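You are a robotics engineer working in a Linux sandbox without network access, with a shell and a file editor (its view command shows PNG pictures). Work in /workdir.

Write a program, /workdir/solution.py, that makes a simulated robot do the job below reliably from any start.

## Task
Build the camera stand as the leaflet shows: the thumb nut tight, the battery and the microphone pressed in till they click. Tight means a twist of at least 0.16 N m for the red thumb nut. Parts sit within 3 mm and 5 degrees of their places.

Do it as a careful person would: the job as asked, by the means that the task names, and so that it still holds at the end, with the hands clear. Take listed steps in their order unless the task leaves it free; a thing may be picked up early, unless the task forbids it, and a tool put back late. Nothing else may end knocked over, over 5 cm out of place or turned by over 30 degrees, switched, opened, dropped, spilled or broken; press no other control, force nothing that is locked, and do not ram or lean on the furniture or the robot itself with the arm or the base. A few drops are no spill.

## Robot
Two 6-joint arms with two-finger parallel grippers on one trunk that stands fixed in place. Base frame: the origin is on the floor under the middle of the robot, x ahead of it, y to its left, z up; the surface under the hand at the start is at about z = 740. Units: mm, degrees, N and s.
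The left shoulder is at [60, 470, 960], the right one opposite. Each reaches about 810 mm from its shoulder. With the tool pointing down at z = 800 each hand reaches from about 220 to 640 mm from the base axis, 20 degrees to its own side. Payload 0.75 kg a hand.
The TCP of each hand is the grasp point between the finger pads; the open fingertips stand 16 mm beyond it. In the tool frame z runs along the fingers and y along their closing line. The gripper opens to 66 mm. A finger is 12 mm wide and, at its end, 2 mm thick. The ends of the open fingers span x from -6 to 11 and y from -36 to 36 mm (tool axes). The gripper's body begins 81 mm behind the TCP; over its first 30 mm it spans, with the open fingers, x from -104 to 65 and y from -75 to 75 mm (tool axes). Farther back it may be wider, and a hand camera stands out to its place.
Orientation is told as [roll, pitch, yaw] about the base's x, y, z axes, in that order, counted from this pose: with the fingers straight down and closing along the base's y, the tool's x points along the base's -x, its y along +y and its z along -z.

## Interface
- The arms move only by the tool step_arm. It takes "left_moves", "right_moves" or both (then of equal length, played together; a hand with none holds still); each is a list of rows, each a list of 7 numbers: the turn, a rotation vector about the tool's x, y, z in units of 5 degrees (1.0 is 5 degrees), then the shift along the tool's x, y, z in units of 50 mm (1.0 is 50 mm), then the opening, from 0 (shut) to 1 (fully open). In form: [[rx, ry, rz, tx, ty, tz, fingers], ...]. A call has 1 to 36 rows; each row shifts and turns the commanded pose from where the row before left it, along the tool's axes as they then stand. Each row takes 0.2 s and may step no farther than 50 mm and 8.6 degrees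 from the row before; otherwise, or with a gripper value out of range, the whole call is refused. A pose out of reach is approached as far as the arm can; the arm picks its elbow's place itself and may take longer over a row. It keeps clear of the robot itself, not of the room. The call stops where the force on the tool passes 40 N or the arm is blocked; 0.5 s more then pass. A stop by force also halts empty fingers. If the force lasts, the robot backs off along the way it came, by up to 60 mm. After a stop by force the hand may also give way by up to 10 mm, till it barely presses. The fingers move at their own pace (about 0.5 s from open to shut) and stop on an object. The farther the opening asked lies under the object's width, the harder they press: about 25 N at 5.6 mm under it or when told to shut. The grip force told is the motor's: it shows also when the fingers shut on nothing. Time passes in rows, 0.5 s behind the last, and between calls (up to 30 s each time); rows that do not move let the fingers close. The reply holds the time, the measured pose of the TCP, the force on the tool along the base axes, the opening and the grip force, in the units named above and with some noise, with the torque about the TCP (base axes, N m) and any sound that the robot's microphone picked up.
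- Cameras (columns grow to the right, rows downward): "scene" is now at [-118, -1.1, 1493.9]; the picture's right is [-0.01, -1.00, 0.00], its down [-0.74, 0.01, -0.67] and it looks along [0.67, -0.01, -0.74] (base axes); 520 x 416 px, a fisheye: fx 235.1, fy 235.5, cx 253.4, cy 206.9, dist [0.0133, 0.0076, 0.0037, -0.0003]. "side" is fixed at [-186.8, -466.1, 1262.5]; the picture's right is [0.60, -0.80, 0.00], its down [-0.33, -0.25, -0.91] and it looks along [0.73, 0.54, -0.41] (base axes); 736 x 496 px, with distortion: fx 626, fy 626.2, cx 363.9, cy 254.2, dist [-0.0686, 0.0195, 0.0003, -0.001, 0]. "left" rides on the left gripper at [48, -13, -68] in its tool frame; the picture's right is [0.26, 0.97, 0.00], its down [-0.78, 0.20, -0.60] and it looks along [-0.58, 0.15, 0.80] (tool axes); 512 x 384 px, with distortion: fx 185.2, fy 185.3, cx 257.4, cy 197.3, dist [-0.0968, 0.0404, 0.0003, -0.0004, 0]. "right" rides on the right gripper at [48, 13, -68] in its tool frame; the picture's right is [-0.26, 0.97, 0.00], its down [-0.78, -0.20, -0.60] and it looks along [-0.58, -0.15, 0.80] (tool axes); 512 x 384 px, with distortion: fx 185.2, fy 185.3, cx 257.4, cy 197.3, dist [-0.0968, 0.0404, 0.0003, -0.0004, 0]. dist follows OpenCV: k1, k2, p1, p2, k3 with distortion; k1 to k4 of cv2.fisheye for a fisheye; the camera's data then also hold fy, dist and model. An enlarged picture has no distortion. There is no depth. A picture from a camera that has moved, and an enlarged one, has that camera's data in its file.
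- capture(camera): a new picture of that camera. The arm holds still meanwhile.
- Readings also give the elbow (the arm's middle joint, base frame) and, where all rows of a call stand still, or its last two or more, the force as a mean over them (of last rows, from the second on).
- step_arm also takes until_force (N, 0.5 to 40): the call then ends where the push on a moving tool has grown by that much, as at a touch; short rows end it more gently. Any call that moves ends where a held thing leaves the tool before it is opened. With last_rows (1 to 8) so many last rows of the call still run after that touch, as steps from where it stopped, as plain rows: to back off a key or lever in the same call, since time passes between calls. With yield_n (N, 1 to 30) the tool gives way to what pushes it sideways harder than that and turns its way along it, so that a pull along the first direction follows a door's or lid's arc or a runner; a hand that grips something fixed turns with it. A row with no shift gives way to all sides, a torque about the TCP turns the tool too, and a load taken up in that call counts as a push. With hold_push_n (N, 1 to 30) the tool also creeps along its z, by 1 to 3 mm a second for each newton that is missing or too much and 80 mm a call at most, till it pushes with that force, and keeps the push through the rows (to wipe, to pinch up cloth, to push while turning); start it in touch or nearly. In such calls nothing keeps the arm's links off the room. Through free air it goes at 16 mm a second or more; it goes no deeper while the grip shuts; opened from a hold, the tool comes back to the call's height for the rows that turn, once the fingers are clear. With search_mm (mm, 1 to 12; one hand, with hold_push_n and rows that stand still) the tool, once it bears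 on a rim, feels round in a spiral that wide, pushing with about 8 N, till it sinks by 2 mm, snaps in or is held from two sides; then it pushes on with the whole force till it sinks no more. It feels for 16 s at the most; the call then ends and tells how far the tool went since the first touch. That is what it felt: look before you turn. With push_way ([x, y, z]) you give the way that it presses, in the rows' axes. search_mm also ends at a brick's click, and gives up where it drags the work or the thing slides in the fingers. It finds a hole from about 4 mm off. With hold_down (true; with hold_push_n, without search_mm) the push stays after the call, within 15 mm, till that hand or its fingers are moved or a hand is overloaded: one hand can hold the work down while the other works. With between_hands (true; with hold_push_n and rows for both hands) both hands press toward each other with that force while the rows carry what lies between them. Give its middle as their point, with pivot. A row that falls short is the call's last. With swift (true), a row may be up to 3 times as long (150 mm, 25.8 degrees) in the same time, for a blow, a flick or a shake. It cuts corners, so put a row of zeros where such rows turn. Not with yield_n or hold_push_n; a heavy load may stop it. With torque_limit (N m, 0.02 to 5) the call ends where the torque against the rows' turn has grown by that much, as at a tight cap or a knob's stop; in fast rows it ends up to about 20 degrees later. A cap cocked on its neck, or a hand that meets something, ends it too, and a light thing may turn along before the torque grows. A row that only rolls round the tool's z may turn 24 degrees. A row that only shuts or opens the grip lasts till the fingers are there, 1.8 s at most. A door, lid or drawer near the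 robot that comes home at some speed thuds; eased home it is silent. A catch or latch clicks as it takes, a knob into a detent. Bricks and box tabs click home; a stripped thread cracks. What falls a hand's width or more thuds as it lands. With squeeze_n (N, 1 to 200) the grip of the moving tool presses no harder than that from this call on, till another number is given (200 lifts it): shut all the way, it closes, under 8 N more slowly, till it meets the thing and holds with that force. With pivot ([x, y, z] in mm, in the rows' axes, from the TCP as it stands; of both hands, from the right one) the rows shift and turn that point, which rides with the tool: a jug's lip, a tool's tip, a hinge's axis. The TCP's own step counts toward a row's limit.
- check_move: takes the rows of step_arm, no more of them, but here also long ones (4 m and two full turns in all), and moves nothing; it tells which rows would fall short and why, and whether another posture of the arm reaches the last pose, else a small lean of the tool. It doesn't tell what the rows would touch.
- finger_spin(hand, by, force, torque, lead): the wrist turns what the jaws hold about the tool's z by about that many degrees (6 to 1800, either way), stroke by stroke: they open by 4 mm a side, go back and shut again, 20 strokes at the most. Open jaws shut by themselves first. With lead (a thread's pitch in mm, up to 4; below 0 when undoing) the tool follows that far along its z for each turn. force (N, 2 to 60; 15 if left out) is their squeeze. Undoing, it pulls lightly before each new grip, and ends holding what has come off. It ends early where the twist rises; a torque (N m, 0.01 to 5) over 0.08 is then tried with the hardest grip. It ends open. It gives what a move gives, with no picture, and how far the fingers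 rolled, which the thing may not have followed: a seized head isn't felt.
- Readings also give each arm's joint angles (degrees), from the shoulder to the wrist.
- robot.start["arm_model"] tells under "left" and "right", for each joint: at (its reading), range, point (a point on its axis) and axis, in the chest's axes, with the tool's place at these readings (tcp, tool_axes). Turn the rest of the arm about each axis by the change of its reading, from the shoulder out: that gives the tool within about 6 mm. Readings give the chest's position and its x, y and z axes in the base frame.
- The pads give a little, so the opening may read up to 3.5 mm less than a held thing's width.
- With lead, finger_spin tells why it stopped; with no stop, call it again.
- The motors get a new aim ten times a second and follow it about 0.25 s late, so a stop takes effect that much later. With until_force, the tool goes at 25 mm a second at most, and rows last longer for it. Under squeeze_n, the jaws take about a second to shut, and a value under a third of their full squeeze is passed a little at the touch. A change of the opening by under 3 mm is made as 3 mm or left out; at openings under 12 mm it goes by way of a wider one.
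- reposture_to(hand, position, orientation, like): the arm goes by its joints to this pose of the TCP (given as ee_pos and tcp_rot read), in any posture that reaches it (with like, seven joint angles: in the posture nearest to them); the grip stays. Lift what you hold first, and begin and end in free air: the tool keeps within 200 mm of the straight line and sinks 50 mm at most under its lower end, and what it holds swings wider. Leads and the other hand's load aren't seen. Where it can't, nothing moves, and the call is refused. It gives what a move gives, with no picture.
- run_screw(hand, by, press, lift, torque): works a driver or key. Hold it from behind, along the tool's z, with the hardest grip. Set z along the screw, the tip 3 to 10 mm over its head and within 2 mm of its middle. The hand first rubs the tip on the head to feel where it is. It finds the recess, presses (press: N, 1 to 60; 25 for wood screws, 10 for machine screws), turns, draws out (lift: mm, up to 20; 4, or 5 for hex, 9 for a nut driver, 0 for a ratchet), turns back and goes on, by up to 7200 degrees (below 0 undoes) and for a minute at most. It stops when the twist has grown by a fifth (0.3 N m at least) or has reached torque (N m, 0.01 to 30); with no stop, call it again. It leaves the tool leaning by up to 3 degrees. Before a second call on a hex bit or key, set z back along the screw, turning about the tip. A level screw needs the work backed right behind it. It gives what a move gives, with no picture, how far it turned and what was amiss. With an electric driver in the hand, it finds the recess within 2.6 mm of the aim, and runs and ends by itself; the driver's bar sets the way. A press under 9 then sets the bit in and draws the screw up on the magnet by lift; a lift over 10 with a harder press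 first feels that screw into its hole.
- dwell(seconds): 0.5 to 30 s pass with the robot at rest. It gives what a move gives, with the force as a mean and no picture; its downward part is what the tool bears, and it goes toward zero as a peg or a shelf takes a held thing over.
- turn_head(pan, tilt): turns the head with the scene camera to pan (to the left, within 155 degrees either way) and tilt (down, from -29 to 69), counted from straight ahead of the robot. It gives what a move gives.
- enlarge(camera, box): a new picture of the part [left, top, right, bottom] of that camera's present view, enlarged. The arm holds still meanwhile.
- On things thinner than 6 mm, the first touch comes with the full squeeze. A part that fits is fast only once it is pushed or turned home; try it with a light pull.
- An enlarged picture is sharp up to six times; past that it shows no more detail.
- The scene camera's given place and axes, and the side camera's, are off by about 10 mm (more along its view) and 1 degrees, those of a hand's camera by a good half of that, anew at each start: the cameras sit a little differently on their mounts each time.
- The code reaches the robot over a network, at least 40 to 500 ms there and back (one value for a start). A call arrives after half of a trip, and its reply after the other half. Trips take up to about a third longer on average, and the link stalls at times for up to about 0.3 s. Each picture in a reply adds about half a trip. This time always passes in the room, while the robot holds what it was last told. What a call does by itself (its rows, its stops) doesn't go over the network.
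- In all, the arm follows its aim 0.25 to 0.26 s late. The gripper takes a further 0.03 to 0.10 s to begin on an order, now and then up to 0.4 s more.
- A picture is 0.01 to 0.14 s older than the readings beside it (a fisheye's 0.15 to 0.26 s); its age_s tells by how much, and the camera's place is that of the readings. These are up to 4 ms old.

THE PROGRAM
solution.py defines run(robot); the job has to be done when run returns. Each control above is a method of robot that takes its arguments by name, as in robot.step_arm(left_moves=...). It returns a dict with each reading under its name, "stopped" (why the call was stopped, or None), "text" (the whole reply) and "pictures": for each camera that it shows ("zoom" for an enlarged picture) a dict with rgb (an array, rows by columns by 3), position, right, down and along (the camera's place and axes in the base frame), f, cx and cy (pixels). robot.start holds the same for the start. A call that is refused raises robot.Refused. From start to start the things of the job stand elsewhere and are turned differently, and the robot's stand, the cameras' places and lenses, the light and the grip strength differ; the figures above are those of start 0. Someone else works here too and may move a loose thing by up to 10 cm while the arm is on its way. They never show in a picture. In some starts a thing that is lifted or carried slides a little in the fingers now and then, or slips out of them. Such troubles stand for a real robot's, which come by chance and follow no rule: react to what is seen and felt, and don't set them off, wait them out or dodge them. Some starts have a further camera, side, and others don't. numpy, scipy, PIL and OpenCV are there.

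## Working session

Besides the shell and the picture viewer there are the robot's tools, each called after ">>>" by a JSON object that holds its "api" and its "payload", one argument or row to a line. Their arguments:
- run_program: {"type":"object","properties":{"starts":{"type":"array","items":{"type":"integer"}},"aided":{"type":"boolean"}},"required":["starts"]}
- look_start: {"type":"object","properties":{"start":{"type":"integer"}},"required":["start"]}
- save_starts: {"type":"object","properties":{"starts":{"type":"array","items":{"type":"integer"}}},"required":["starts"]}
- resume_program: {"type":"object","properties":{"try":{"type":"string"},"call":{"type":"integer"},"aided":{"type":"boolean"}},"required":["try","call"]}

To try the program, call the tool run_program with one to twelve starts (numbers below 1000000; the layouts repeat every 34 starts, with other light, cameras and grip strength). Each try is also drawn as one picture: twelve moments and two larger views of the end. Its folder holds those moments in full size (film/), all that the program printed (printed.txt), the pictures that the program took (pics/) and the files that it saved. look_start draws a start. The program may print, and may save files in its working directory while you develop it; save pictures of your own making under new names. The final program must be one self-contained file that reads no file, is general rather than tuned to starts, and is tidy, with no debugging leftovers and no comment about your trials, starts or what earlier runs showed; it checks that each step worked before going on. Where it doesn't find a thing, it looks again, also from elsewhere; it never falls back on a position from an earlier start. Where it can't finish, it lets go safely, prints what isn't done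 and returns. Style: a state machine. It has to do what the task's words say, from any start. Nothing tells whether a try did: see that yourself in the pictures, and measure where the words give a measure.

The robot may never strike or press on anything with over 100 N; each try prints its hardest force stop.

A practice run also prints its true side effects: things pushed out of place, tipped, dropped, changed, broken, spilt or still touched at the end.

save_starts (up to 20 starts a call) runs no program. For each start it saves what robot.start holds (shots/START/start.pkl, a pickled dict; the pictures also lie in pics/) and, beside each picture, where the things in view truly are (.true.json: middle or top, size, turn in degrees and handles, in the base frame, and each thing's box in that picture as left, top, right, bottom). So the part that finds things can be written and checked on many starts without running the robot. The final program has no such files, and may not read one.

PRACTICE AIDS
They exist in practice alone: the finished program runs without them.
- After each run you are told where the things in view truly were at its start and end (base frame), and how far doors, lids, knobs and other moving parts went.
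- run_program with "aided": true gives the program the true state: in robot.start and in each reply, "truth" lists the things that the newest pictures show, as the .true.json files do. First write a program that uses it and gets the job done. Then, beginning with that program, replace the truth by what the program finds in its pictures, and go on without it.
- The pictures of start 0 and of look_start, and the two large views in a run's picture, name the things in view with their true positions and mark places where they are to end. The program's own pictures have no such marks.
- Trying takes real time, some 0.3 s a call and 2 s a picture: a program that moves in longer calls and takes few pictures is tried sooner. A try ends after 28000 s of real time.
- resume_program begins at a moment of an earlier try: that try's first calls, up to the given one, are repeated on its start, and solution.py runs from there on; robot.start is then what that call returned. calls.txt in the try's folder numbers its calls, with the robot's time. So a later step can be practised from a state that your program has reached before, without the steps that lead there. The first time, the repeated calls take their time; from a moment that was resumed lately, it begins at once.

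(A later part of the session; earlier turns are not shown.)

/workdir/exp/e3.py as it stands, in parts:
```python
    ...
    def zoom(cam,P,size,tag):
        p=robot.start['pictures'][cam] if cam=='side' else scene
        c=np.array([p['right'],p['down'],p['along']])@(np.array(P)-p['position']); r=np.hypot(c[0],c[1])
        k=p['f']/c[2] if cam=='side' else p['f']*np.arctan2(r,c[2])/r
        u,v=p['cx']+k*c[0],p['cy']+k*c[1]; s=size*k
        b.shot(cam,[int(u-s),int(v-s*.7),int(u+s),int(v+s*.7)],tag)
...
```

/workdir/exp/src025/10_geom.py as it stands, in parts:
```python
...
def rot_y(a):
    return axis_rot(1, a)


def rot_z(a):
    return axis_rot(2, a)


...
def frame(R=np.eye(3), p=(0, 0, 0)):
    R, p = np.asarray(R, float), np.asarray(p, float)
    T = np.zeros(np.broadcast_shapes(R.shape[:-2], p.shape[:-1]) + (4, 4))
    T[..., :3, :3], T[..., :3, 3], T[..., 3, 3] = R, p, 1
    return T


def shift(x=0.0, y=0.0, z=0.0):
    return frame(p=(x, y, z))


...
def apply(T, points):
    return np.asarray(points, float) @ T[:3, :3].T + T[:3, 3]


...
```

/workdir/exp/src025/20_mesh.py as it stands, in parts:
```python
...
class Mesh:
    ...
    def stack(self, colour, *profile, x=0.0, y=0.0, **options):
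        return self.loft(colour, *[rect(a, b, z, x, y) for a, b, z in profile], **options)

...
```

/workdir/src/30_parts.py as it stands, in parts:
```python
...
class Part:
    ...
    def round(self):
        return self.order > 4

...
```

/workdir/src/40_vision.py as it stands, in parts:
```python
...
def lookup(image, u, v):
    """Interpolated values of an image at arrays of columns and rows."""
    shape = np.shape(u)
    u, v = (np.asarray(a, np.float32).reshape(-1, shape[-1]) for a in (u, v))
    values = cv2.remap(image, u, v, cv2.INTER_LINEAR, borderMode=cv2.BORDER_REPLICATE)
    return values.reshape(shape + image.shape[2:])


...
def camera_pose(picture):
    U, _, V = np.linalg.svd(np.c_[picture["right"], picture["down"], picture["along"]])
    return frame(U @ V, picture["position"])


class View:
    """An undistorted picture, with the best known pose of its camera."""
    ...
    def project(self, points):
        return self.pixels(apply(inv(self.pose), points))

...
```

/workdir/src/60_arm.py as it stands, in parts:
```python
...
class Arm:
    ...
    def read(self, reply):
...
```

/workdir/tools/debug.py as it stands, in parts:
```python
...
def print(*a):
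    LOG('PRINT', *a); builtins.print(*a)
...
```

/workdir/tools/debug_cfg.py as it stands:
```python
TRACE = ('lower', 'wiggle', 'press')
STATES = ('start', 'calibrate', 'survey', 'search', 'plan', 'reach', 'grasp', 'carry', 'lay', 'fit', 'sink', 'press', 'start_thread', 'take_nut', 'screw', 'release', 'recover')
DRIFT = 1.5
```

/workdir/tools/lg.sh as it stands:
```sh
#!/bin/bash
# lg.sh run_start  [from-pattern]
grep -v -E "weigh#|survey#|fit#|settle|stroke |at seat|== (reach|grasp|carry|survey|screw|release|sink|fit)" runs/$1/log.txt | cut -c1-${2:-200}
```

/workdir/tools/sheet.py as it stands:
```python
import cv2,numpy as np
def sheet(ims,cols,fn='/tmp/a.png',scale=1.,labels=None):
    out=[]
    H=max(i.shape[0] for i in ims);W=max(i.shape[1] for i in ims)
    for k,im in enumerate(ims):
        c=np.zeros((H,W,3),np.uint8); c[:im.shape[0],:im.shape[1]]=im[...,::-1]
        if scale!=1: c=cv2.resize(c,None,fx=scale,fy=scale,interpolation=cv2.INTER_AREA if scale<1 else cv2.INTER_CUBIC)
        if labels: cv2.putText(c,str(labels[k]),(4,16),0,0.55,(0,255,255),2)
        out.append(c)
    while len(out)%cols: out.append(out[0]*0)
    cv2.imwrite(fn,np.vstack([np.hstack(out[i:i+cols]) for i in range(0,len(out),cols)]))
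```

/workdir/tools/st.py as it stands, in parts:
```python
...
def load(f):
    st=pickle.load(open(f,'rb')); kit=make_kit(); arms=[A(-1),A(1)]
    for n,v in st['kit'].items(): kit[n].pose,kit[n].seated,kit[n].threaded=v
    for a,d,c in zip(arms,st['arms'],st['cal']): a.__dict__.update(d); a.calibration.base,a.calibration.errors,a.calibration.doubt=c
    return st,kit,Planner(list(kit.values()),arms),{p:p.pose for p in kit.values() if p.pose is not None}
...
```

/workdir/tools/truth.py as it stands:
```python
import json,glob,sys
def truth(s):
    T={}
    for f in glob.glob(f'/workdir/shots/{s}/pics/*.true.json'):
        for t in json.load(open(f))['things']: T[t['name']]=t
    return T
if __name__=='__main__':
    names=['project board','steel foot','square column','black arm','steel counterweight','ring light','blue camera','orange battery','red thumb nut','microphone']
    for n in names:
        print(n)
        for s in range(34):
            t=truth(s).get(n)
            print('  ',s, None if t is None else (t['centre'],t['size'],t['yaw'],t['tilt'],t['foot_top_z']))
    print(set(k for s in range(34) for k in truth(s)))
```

```bash
cd /workdir && for s in 25 24; do n=$(grep -n "has come off" runs/029_start$s/log.txt | head -1 | cut -d: -f1); sed -n "$((n-12)),$((n+9))p" runs/029_start$s/log.txt | cut -c1-210; echo; done; grep -n -B14 "does not sit right" runs/029_start24/log.txt | cut -c1-200
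```

```text
1023.0 1472     lower z 30.3 29.9 28.8 25.2 24.5 22.2 19.3 18.6 15.5 11.5 9.1 5.6 5.5 3.0 1.1 -0.1 -0.9 -1.7 | Fz 1 0 -0 0 0 -0 3 5 10
1023.0 1472       end [ 2.9  1.8 -1.7] [-0.4 -0.1  0.2] F [ 2.3 -1.   9.8] M [ 0.1   0.3  -0.02] w 37.0
1023.0 1472 == sink counterweight call 392
1023.0 1472 == release counterweight call 392
1028.6 1482   fit#116 hand[-0.6  0.   0.4 -0.2  0.  -0. ] scene[-0.1  0.2  0.1 -0.   0.   0. ] foot[ 0.1 -0.7 -0.  -0.   0.  -0.1] batte[ 0.   0.7  0.5 -0.2 -0.  -0. ] colum[ 0.9  0.8 -0.1 -0.3  0.1 -0.5] arm[ 
1028.6 1483   weigh#117 counterweight 0.44 [ -3.3 107.  166.4] t1.5 y46 moved 1.2 0.3
1028.6 1483   weigh#118 counterweight 0.44 [ -3.2 107.  166. ] t1.5 y46 moved 2.1 2.2
1028.6 1484   weigh#119 counterweight 0.45 [ -3.2 106.9 165.8] t1.5 y46 moved 0.2 0.5
1028.6 1484   at seat: off [ 0.  -0.3  0.5  0.3  0.4 -0. ] to turn -5
1028.6 1484 == survey counterweight call 395
1041.2 1495   weigh#0 column 0.39 [-5.  44.4 19.1] t0.1 y-1 moved 0.4 0.9
1041.2 1514   find column 0.66 [ 193.8 -222.7    0.8] t6.7 y79
1041.2 1514 PRINT The column has come off.
1041.2 1514   weigh#0 ring light 0.91 [  61.9 -225.5    8.9] t0.3 y1 moved 0.7 0.3
1041.2 1515   weigh#0 arm 0.67 [ -2.8  44.9 157.6] t1.3 y-91 moved 2.6 1.7
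1041.2 1515   weigh#0 camera 0.59 [-178.   -11.8   -0.2] t1.8 y113 moved 0.3 0.3
1041.2 1515   weigh#0 battery 0.42 [ -4.1 105.9  19. ] t1.8 y0 moved 1.3 1.8
1041.2 1516   weigh#0 thumb nut 0.84 [ -5.   45.1 181.6] t0.5 y-0 moved 0.3 0.5
1041.2 1516   weigh#0 microphone 0.48 [  94.8 -369.9   19.7] t89.4 y174 moved 3.3 0.3
1041.2 1517   weigh#0 counterweight 0.53 [ -4.2 106.  166.6] t1.8 y-90 moved 1.3 1.8
1041.2 1517   survey#120
1041.2 1517 == plan column call 397

1779.1 2311     lower z 10.0 9.5 8.4 8.2 7.2 4.1 1.7 -0.2 -0.2 -0.4 -1.2 | Fz 2 3 1 2 0 2 5 6 9
1779.1 2311       end [ 3.4  0.1 -1.2] [ 0.4 -1.   0.2] F [-2.  -1.6  9.4] M [0.07 0.19 0.05] w 59.5
1779.1 2311 == sink camera call 633
1779.1 2311 == release camera call 633
1785.8 2323   fit#159 hand[ 0.3  0.  -0.1 -0.1 -0.   0. ] scene[-0.3 -0.2  0.4 -0.1 -0.  -0. ] foot[-0.7 -0.5 -0.   0.   0.  -0.5] batte[ 0.5 -1.2 -1.3  0.5  0.1  0.1] colum[ 0.8 -1.7 -1.4  0.8  0.2  0.2] arm[ 
1785.8 2324   weigh#160 camera 0.58 [ -4.2 -66.6 151. ] t1.7 y91 moved 0.7 1.1
1785.8 2324   weigh#161 camera 0.57 [ -3.9 -66.6 150.9] t1.7 y91 moved 5.1 1.8
1785.8 2324   weigh#162 camera 0.58 [ -4.3 -66.6 151. ] t1.7 y91 moved 1.0 1.1
1785.8 2324   at seat: off [ 0.2  0.8  0.5 -1.  -0.3  0.1] to turn -2
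1785.8 2324 == survey camera call 636
1801.4 2338   weigh#0 column 0.38 [-6.9 46.  19.1] t1.2 y1 moved 1.3 1.4
1801.4 2357   find column 0.67 [ 184.4 -165.5    0.5] t5.0 y78
1801.4 2357 PRINT The column has come off.
1801.4 2358   weigh#0 ring light 0.75 [ -4.7 -66.5 164.8] t1.8 y-89 moved 1.9 1.8
1801.4 2358   weigh#0 arm 0.46 [ -6.9  43.5 159.9] t0.2 y-90 moved 1.5 0.3
1801.4 2359   weigh#0 camera 0.45 [ -6.1 -67.5 152.7] t0.6 y-90 moved 2.0 1.0
1801.4 2359   weigh#0 battery 0.52 [ -6.8 107.   19.5] t1.8 y1 moved 0.9 1.8
1801.4 2359   weigh#0 thumb nut 0.78 [ -6.8  42.5 181.6] t0.4 y0 moved 2.3 0.4
1801.4 2360   weigh#0 microphone 0.70 [  25.4 -457.7   11. ] t89.1 y-70 moved 0.7 0.5
1801.4 2360   weigh#0 counterweight 0.48 [ -5.7 104.8 167.6] t1.4 y-90 moved 3.1 1.4
1801.4 2360   survey#163
1801.4 2360 == plan column call 638

50- 212.2  386   held: off [-0.4 -0.8 14.7 -0.2 -0.   0. ] target moved [ 0.1 -0.  -0.  -0.   0.  -0.1] grip [-1.8 -1.3  4.4  2.1 -2.6  0.5] w 25.2
51- 228.9  398   settle l from [ 0.4  0.8 -1.7  0.2  0.  -0. ] to [ 0.7  0.8 -1.8  0.2  0.1  0.4] calls 8
52- 240.7  418     lower z 12.5 9.7 8.7 6.7 5.0 2.8 2.8 2.7 2.4 | Fz 1 2 2 1 1 0 3 6 10
53- 240.7  418       end [ 0.7 -0.1  2.4] [-0.1 -0.6 -0.1] F [-2.9  3.4 10.2] M [0.26 0.26 0.03] w 25.2
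54- 240.7  418 == press battery call 52
55- 240.7  420     ! step_arm ['heard: snap']
56- 243.5  423     press z 1.5 1.5 | Fz 12 11
57- 243.5  423       end [0.6 0.1 1.5] [-0.1 -0.8 -0.1] F [-1.9  1.2 11.4] M [ 0.19 -0.17  0.01] w 25.2
58- 243.5  423 == release battery call 54
59- 249.9  433   fit#24 hand[-0.1 -0.1  1.6  0.4 -0.3  0. ] scene[ 0.2  0.4 -0.2 -0.   0.1 -0. ] foot[-0.3 -0.4 -0.  -0.   0.   0. ] brd 0.96/0.51 foot 0.64/0.55
60- 249.9  434   weigh#25 battery 0.72 [ -5.4 105.7  22.1] t2.1 y-180 moved 3.2 2.1
61- 249.9  435   weigh#26 battery 0.72 [ -5.3 105.7  22.1] t2.1 y-180 moved 1.9 2.1
62- 249.9  436   weigh#27 battery 0.72 [ -5.4 105.7  22.1] t2.1 y-180 moved 1.8 2.1
63- 249.9  436   at seat: off [ 0.1  0.3  3.1  2.1 -0.1  0.1] to turn 2160
64: 249.9  436 PRINT Setback: the battery does not sit right.
```

```bash
cd /workdir && grep -E "find (micro|batt)|weigh#[0-9]* (micro|batt)" runs/029_start12/log.txt | grep micro | head -14 | cut -c1-120;  tools/lg.sh 029_start19 160 | grep -v -E "lower|end \[|held" | head -44 | tail -34; ls runs/029_start19/s | head; ls runs/029_start12/s | grep -E "batt|micr" | head -5
```

```text
  92.7  246   find microphone 0.56 [ 246.5 -293.9   11.8] t89.8 y111
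 233.5  420   weigh#0 microphone 0.55 [ 245.8 -293.6   11.7] t89.1 y104 moved 0.8 1.6
 343.8  572   weigh#0 microphone 0.56 [ 245.8 -293.5   11.7] t89.0 y103 moved 0.8 1.8
 440.3  697   weigh#0 microphone 0.55 [ 245.9 -293.6   11.7] t89.0 y103 moved 0.7 1.7
 526.0  797   weigh#0 microphone 0.56 [ 245.9 -293.6   11.7] t89.1 y104 moved 0.7 1.5
 998.9 1388   weigh#0 microphone 0.54 [ 246.  -293.4   11.6] t89.0 y103 moved 0.8 1.5
1079.1 1468   weigh#0 microphone 0.55 [ 245.9 -293.3   11.6] t89.0 y102 moved 0.8 1.6
1190.3 1586   weigh#0 microphone 0.56 [ 245.9 -293.4   11.6] t89.1 y103 moved 0.8 1.5
1300.4 1723   weigh#0 microphone 0.56 [ 245.8 -293.4   11.7] t89.1 y103 moved 0.9 1.6
1410.5 1870   weigh#0 microphone 0.56 [ 245.9 -293.4   11.6] t89.0 y103 moved 0.9 1.7
1446.0 1893   find microphone 0.69 [ 247.6 -294.9   10.7] t89.7 y97
1465.0 1939   weigh#0 microphone 0.55 [ 246.6 -294.3   10. ] t89.7 y80 moved 1.4 0.9
1493.5 1961   find microphone 0.62 [ 244.9 -294.5   11.6] t91.4 y-146
1509.9 1995   weigh#0 microphone 0.58 [ 245.1 -294.1   11.5] t91.4 y-146 moved 0.5 0.3
  98.3  238   find microphone 0.58 [-143.8 -210.9   11.9] t90.0 y169
  98.3  265   find counterweight 0.69 [-184.3 -277.8    0. ] t0.2 y-1
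  98.3  266 == plan battery call 16
  98.3  323   move camera right cost 6.5  w 60 RELAY [  -0. -350.    9.] t0.0 y30 tilts 25 25 [36. 59. 49. -2. 48.  4.] [ 23.  30. 107. -38.  48. 109.]
 158.9  359   width 59.6
 166.6  369 == lay camera call 24
 196.5  405 == plan battery call 37
 196.5  421   move column left cost 5.6  w 20 RELAY [-20. 330.   9.] t0.0 y0 tilts 0 0 [18. 39. 68. -4. 76. 16.] [26. 24. 93. -4. 65. 24.]
 239.9  466   width 19.2
 244.0  474 == lay column call 46
 274.5  522 == plan battery call 59
 274.5  528   move battery left cost 2.1  w 56 final tilts 20 20 [16. 58. 55. -8. 50.  9.] [ 40.  50.  66.  16.  54. -62.]
 296.5  544   ink [ 0.27 -0.05  0.    0.  ] turned 0
 302.1  551 PRINT Setback: the battery is not where it was.
 302.1  551 == recover battery call 63
 322.1  577   ink [ 0.23 -0.06  0.    0.  ] turned 90
 322.1  577   find battery 0.86 [221.5 278.    1.1] t2.7 y-95
 322.1  579 == plan battery call 68
 322.1  583 PRINT No hand can bring the battery to its place from where it seems to lie.
 322.1  583 == search battery call 68
 348.4  604   ink [ 0.17  0.    0.   -0.08] turned 90
 348.4  604   find battery 0.69 [223.4 279.3  -1.9] t0.6 y83
 363.9  624 == plan battery call 73
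 363.9  633 PRINT No hand can bring the battery to its place from where it seems to lie.
 363.9  633 == search battery call 73
 383.0  657   ink [0.19 0.   0.   0.  ] turned 0
 383.0  657   find battery 0.18 [  60.7 -477.     1.2] t0.9 y133
 406.8  682   ink [0. 0. 0. 0.] turned 0
 406.8  682   find battery 0.08 [-208.9  405.7   29.5] t70.5 y-21
 416.1  691   ink [0.28 0.   0.   0.  ] turned 90
 416.1  691   find battery 0.72 [222.9 278.3  -0.2] t0.4 y-97
 430.6  711 == plan battery call 81
 430.6  714 PRINT No hand can bring the battery to its place from where it seems to lie.
 430.6  714 == search battery call 81
0036_plan_batt.pkl
0066_plan_batt.pkl
0097_plan_batt.pkl
0113_plan_batt.pkl
0113_search_batt.pkl
0123_plan_batt.pkl
0123_search_batt.pkl
0140_plan_batt.pkl
0140_search_batt.pkl
0150_plan_batt.pkl
0037_plan_batt.pkl
0053_fit_batt.pkl
0076_press_batt.pkl
0639_plan_micr.pkl
0639_search_micr.pkl
```

View /workdir/runs/029_start19/film/11_649s.png

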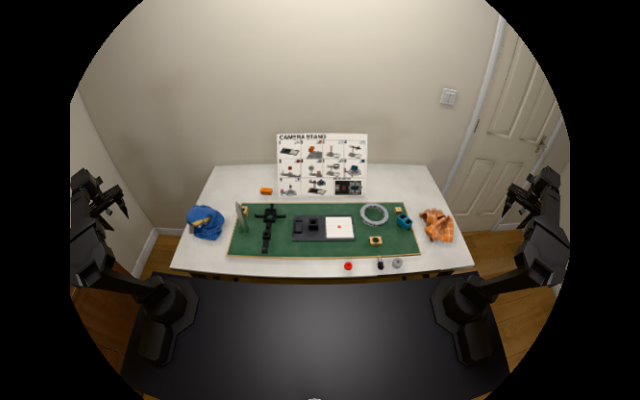

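```bash
cd /workdir && cat > /tmp/t13.py <<'E'
exec(open('/workdir/tools/dev.py').read())
for s in range(34):
    TR=truth(s); B=np.array(TR['project board']['centre'])*[1,1,0]+[0,0,740]
    k=[n for n in TR if 'leaf' in n]
    if k: t=TR[k[0]]; print(s,(np.array(t['centre'])-B).round(),t['yaw'],t.get('tilt'),t.get('size'),end=' | ')
print(list(TR))
E
python3 /tmp/t13.py; ls runs/029_start19/o | head -20 | tail -5; python3 - <<'E'
import cv2,glob,numpy as np
ims=[]
for r in ('029_start19','029_start12','029_start70','029_start24','029_start11','029_start33'):
    f=sorted(glob.glob(f'/workdir/runs/{r}/pics/*zoom.png'))[0]; ims.append(cv2.resize(cv2.imread(f),(440,440))[:300])
cv2.imwrite('/tmp/a.png',np.vstack([np.hstack(ims[:3]),np.hstack(ims[3:])]))
E
```

```text
8 [329.  14. 133.] -96.0 0 [420.0, 193.0, 265.0] | 11 [315. -45. 133.] -86.0 0 [420.0, 193.0, 265.0] | 28 [307. -47. 133.] -100.0 0 [420.0, 193.0, 265.0] | ['square column', 'black arm', 'steel counterweight', 'ring light', 'blue camera', 'orange battery', 'red thumb nut', 'microphone', 'steel foot', 'project board']
016_fit.jpg
017_survey.jpg
018_fit.jpg
019_weigh.jpg
020_fit.jpg
```

View /tmp/a.png

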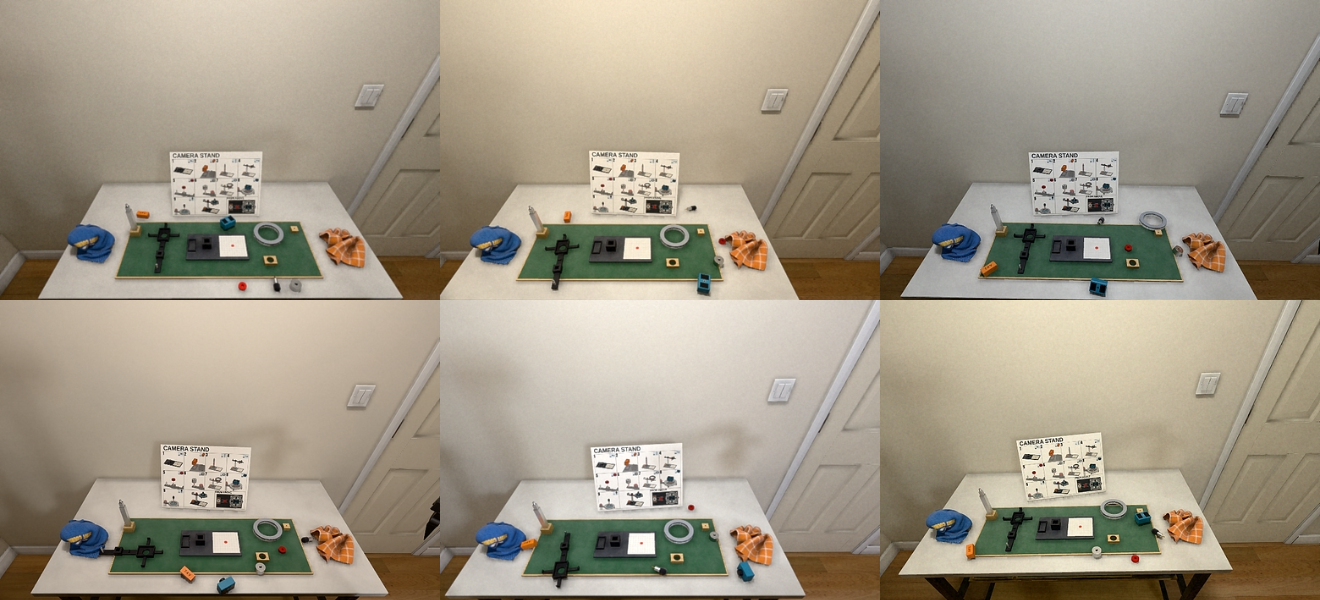

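```bash
cd /workdir && sed -n 1,123p src/20_mesh.py | grep -n -A12 "def decal\|def rect\|def surface\|def loft" | head -70; cat > /tmp/t14.py <<'E'
exec(open('/workdir/tools/dev.py').read())
def loadpic(f):
    p=json.load(open(f[:-4]+'.json')); p['rgb']=cv2.imread(f)[...,::-1].copy(); return p
st=pickle.load(open(sorted(glob.glob('runs/029_start11/s/*'))[0],'rb'))
fs=sorted(glob.glob('runs/029_start11/pics/*zoom.png')); ims=[]
for f in (fs[0],fs[2]):
    p=loadpic(f); v=View(p,st['base']@camera_pose(p))
    T=frame(rot_z(4),(315,-45,0))@shift(x=-96.5)@frame(rot_y(27))
    yy,zz=np.meshgrid(np.arange(240,-240,-.75),np.arange(320,-20,-.75))
    uv=v.project(apply(T,np.stack([0*yy,yy,zz],-1))); im=lookup(v.rgb,uv[...,0],uv[...,1]).copy()
    for y in (-210,0,210): im[::4,int((240-y)/.75)]=(255,0,255)
    for z in (0,100,200,297): im[int((320-z)/.75),::4]=(255,0,255)
    ims.append(im)
cv2.imwrite('/tmp/a.png',np.hstack(ims)[...,::-1])
E
python3 /tmp/t14.py
```

```text
3:def rect(half_x, half_y, z, x=0.0, y=0.0):
4-    return np.array([[x + i * half_x, y + j * half_y, z] for i, j in ((1, 1), (-1, 1), (-1, -1), (1, -1))], float)
5-
6-
7-def octagon(half_x, half_y, cut, z):
8-    """A rectangle with its corners cut off."""
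9-    quarter = np.array([[half_x, half_y - cut, z], [half_x - cut, half_y, z]], float)
10-    half = np.r_[quarter, quarter[::-1] * [-1, 1, 1]]
11-    return np.r_[half, half * [-1, -1, 1]]
12-
13-
14-def circle(radius, z, x=0.0, y=0.0, n=32):
15-    a = np.arange(n) * 2 * np.pi / n
--
26:    def loft(self, colour, *rings, hollow=False, edges=True):
27-        """Adds a solid through these outlines: up its outside, and down the inside if it is hollow."""
28-        rings = list(rings)
29-        if hollow:
30-            rings.append(rings[0])
31-        else:
32-            rings = [rings[0] * 0 + rings[0].mean(0)] + rings + [rings[-1] * 0 + rings[-1].mean(0)]
33-        R = np.array(rings)
34-        S = np.roll(R, -1, 1)
35-        quads = np.stack([R[:-1], S[:-1], S[1:], R[1:]], 2)
36-        normals = unit(np.cross(quads[:, :, 2] - quads[:, :, 0], quads[:, :, 3] - quads[:, :, 1]))
37-        index = len(self.quads) + np.arange(quads[..., 0, 0].size).reshape(quads.shape[:2])
38-        self.quads = np.concatenate([self.quads, quads.reshape(-1, 4, 3)])
--
68:    def decal(self, colour, outline):
69-        """Adds a flat print; its outline is an edge wherever it faces the camera."""
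70-        first = len(self.quads)
71-        following = np.roll(outline, -1, 0)
72-        middle = outline * 0 + outline.mean(0)
73-        self.quads = np.concatenate([self.quads, np.stack([outline, following, middle, middle], 1)])
74-        self.normals = np.concatenate([self.normals, unit(np.cross(outline - middle, following - middle))])
75-        self.colours = np.r_[self.colours, np.full(len(outline), colour)]
76-        self.ends = np.concatenate([self.ends, np.stack([outline, following], 1)])
77-        self.sides = np.concatenate([self.sides, np.repeat(first + np.arange(len(outline)), 2).reshape(-1, 2)])
78-        self.sharp = np.r_[self.sharp, np.ones(len(outline), bool)]
79-        return self
80-
81:    def surface(self, spacing):
82-        """Points spread over the surface, and the quad that each lies on."""
83-        q = self.quads
84-        area = np.linalg.norm(np.cross(q[:, 2] - q[:, 0], q[:, 3] - q[:, 1]), axis=1) / 2
85-        count = int(area.sum() / spacing ** 2) + 1
86-        k = np.arange(count) + 0.5
87-        which = np.searchsorted(np.cumsum(area), k * area.sum() / count)
88-        q = q[which]
89-        w0, w1 = np.linalg.norm(q[:, 1] - q[:, 0], axis=1), np.linalg.norm(q[:, 2] - q[:, 3], axis=1)
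90-        u, t = (k * 0.7548777 % 1)[:, None], k * 0.5698403 % 1
91-        v = (t * (w0 + w1) / (w0 + np.sqrt(w0 ** 2 + t * (w1 ** 2 - w0 ** 2)) + 1e-9))[:, None]
92-        return (q[:, 0] * (1 - u) + q[:, 1] * u) * (1 - v) + (q[:, 3] * (1 - u) + q[:, 2] * u) * v, which
93-
```

View /tmp/a.png

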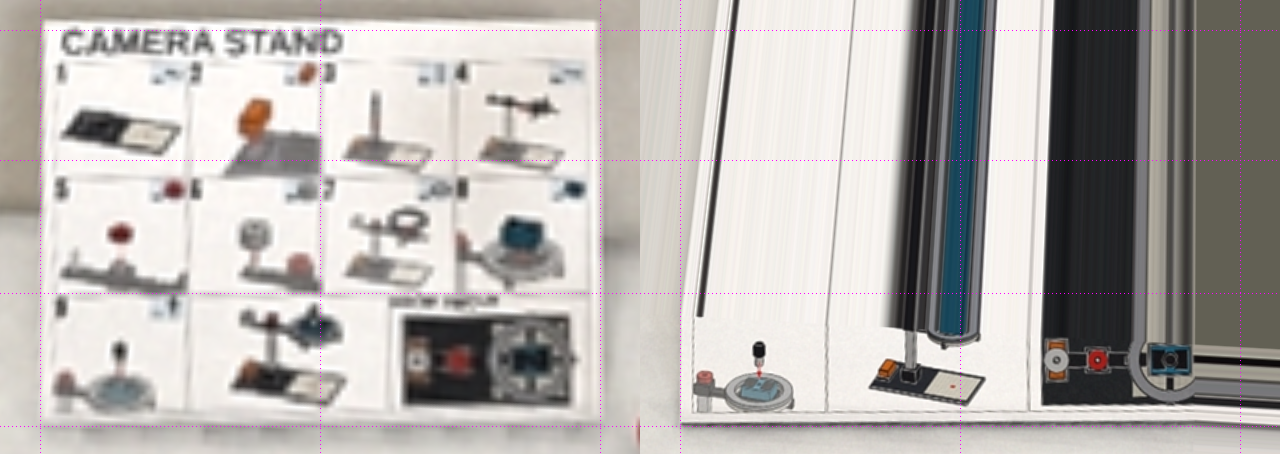

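```bash
cd /workdir; ls; wc -l src/*.py; cat build.sh; ls tools exp
```

```text
build.sh
exp
pics
runs
shots
solution.py
src
start0
tools
    15 src/00_head.py
   119 src/10_geom.py
   123 src/20_mesh.py
   185 src/30_parts.py
   348 src/40_vision.py
   187 src/50_find.py
   347 src/60_arm.py
   385 src/70_plan.py
   575 src/80_job.py
  2284 total
#!/bin/bash
# usage: build.sh -> final;   build.sh dev [STOP_AT] [MAX_TRIES] [state.pkl to resume from] [extra.py] -> with the development wrapper
cd /workdir
cat src/*.py > solution.py
if [ "$1" = dev ]; then
cat $5 /dev/null >> solution.py
cat >> solution.py <<X
STOP_AT = "$2"; MAX_TRIES = ${3:-99}; RESUME = "$( [ -n "$4" ] && base64 -w0 $4)"
$(cat tools/debug_cfg.py)
X
cat tools/debug.py >> solution.py
fi
python3 -c "exec(open('solution.py').read())" && rm -f log.txt && wc -l solution.py
exp:
an11.py
an12.py
an4.py
an4b.py
an5.py
an5b.py
an6.py
an6b.py
an9.py
ba1.pkl
base.py
bench
bench.py
bench.sh
cache.py
cam.py
e1.py
e10.py
e11.py
e12.py
e13.py
e14.py
e2.py
e3.py
e4.py
e5.py
e6.py
e7.py
e8.py
e9.py
mkbench.py
nutfit.py
poses
screw1.py
screw2.py
sol025.py
src025
tcase.py
tfind.py
tplan.py
tstroke.py
twhy.py

tools:
ba.py
debug.py
debug_cfg.py
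dev.py
ed.py
gm.py
gm2.py
lg.sh
pm.py
sheet.py
show.py
st.py
truth.py
```

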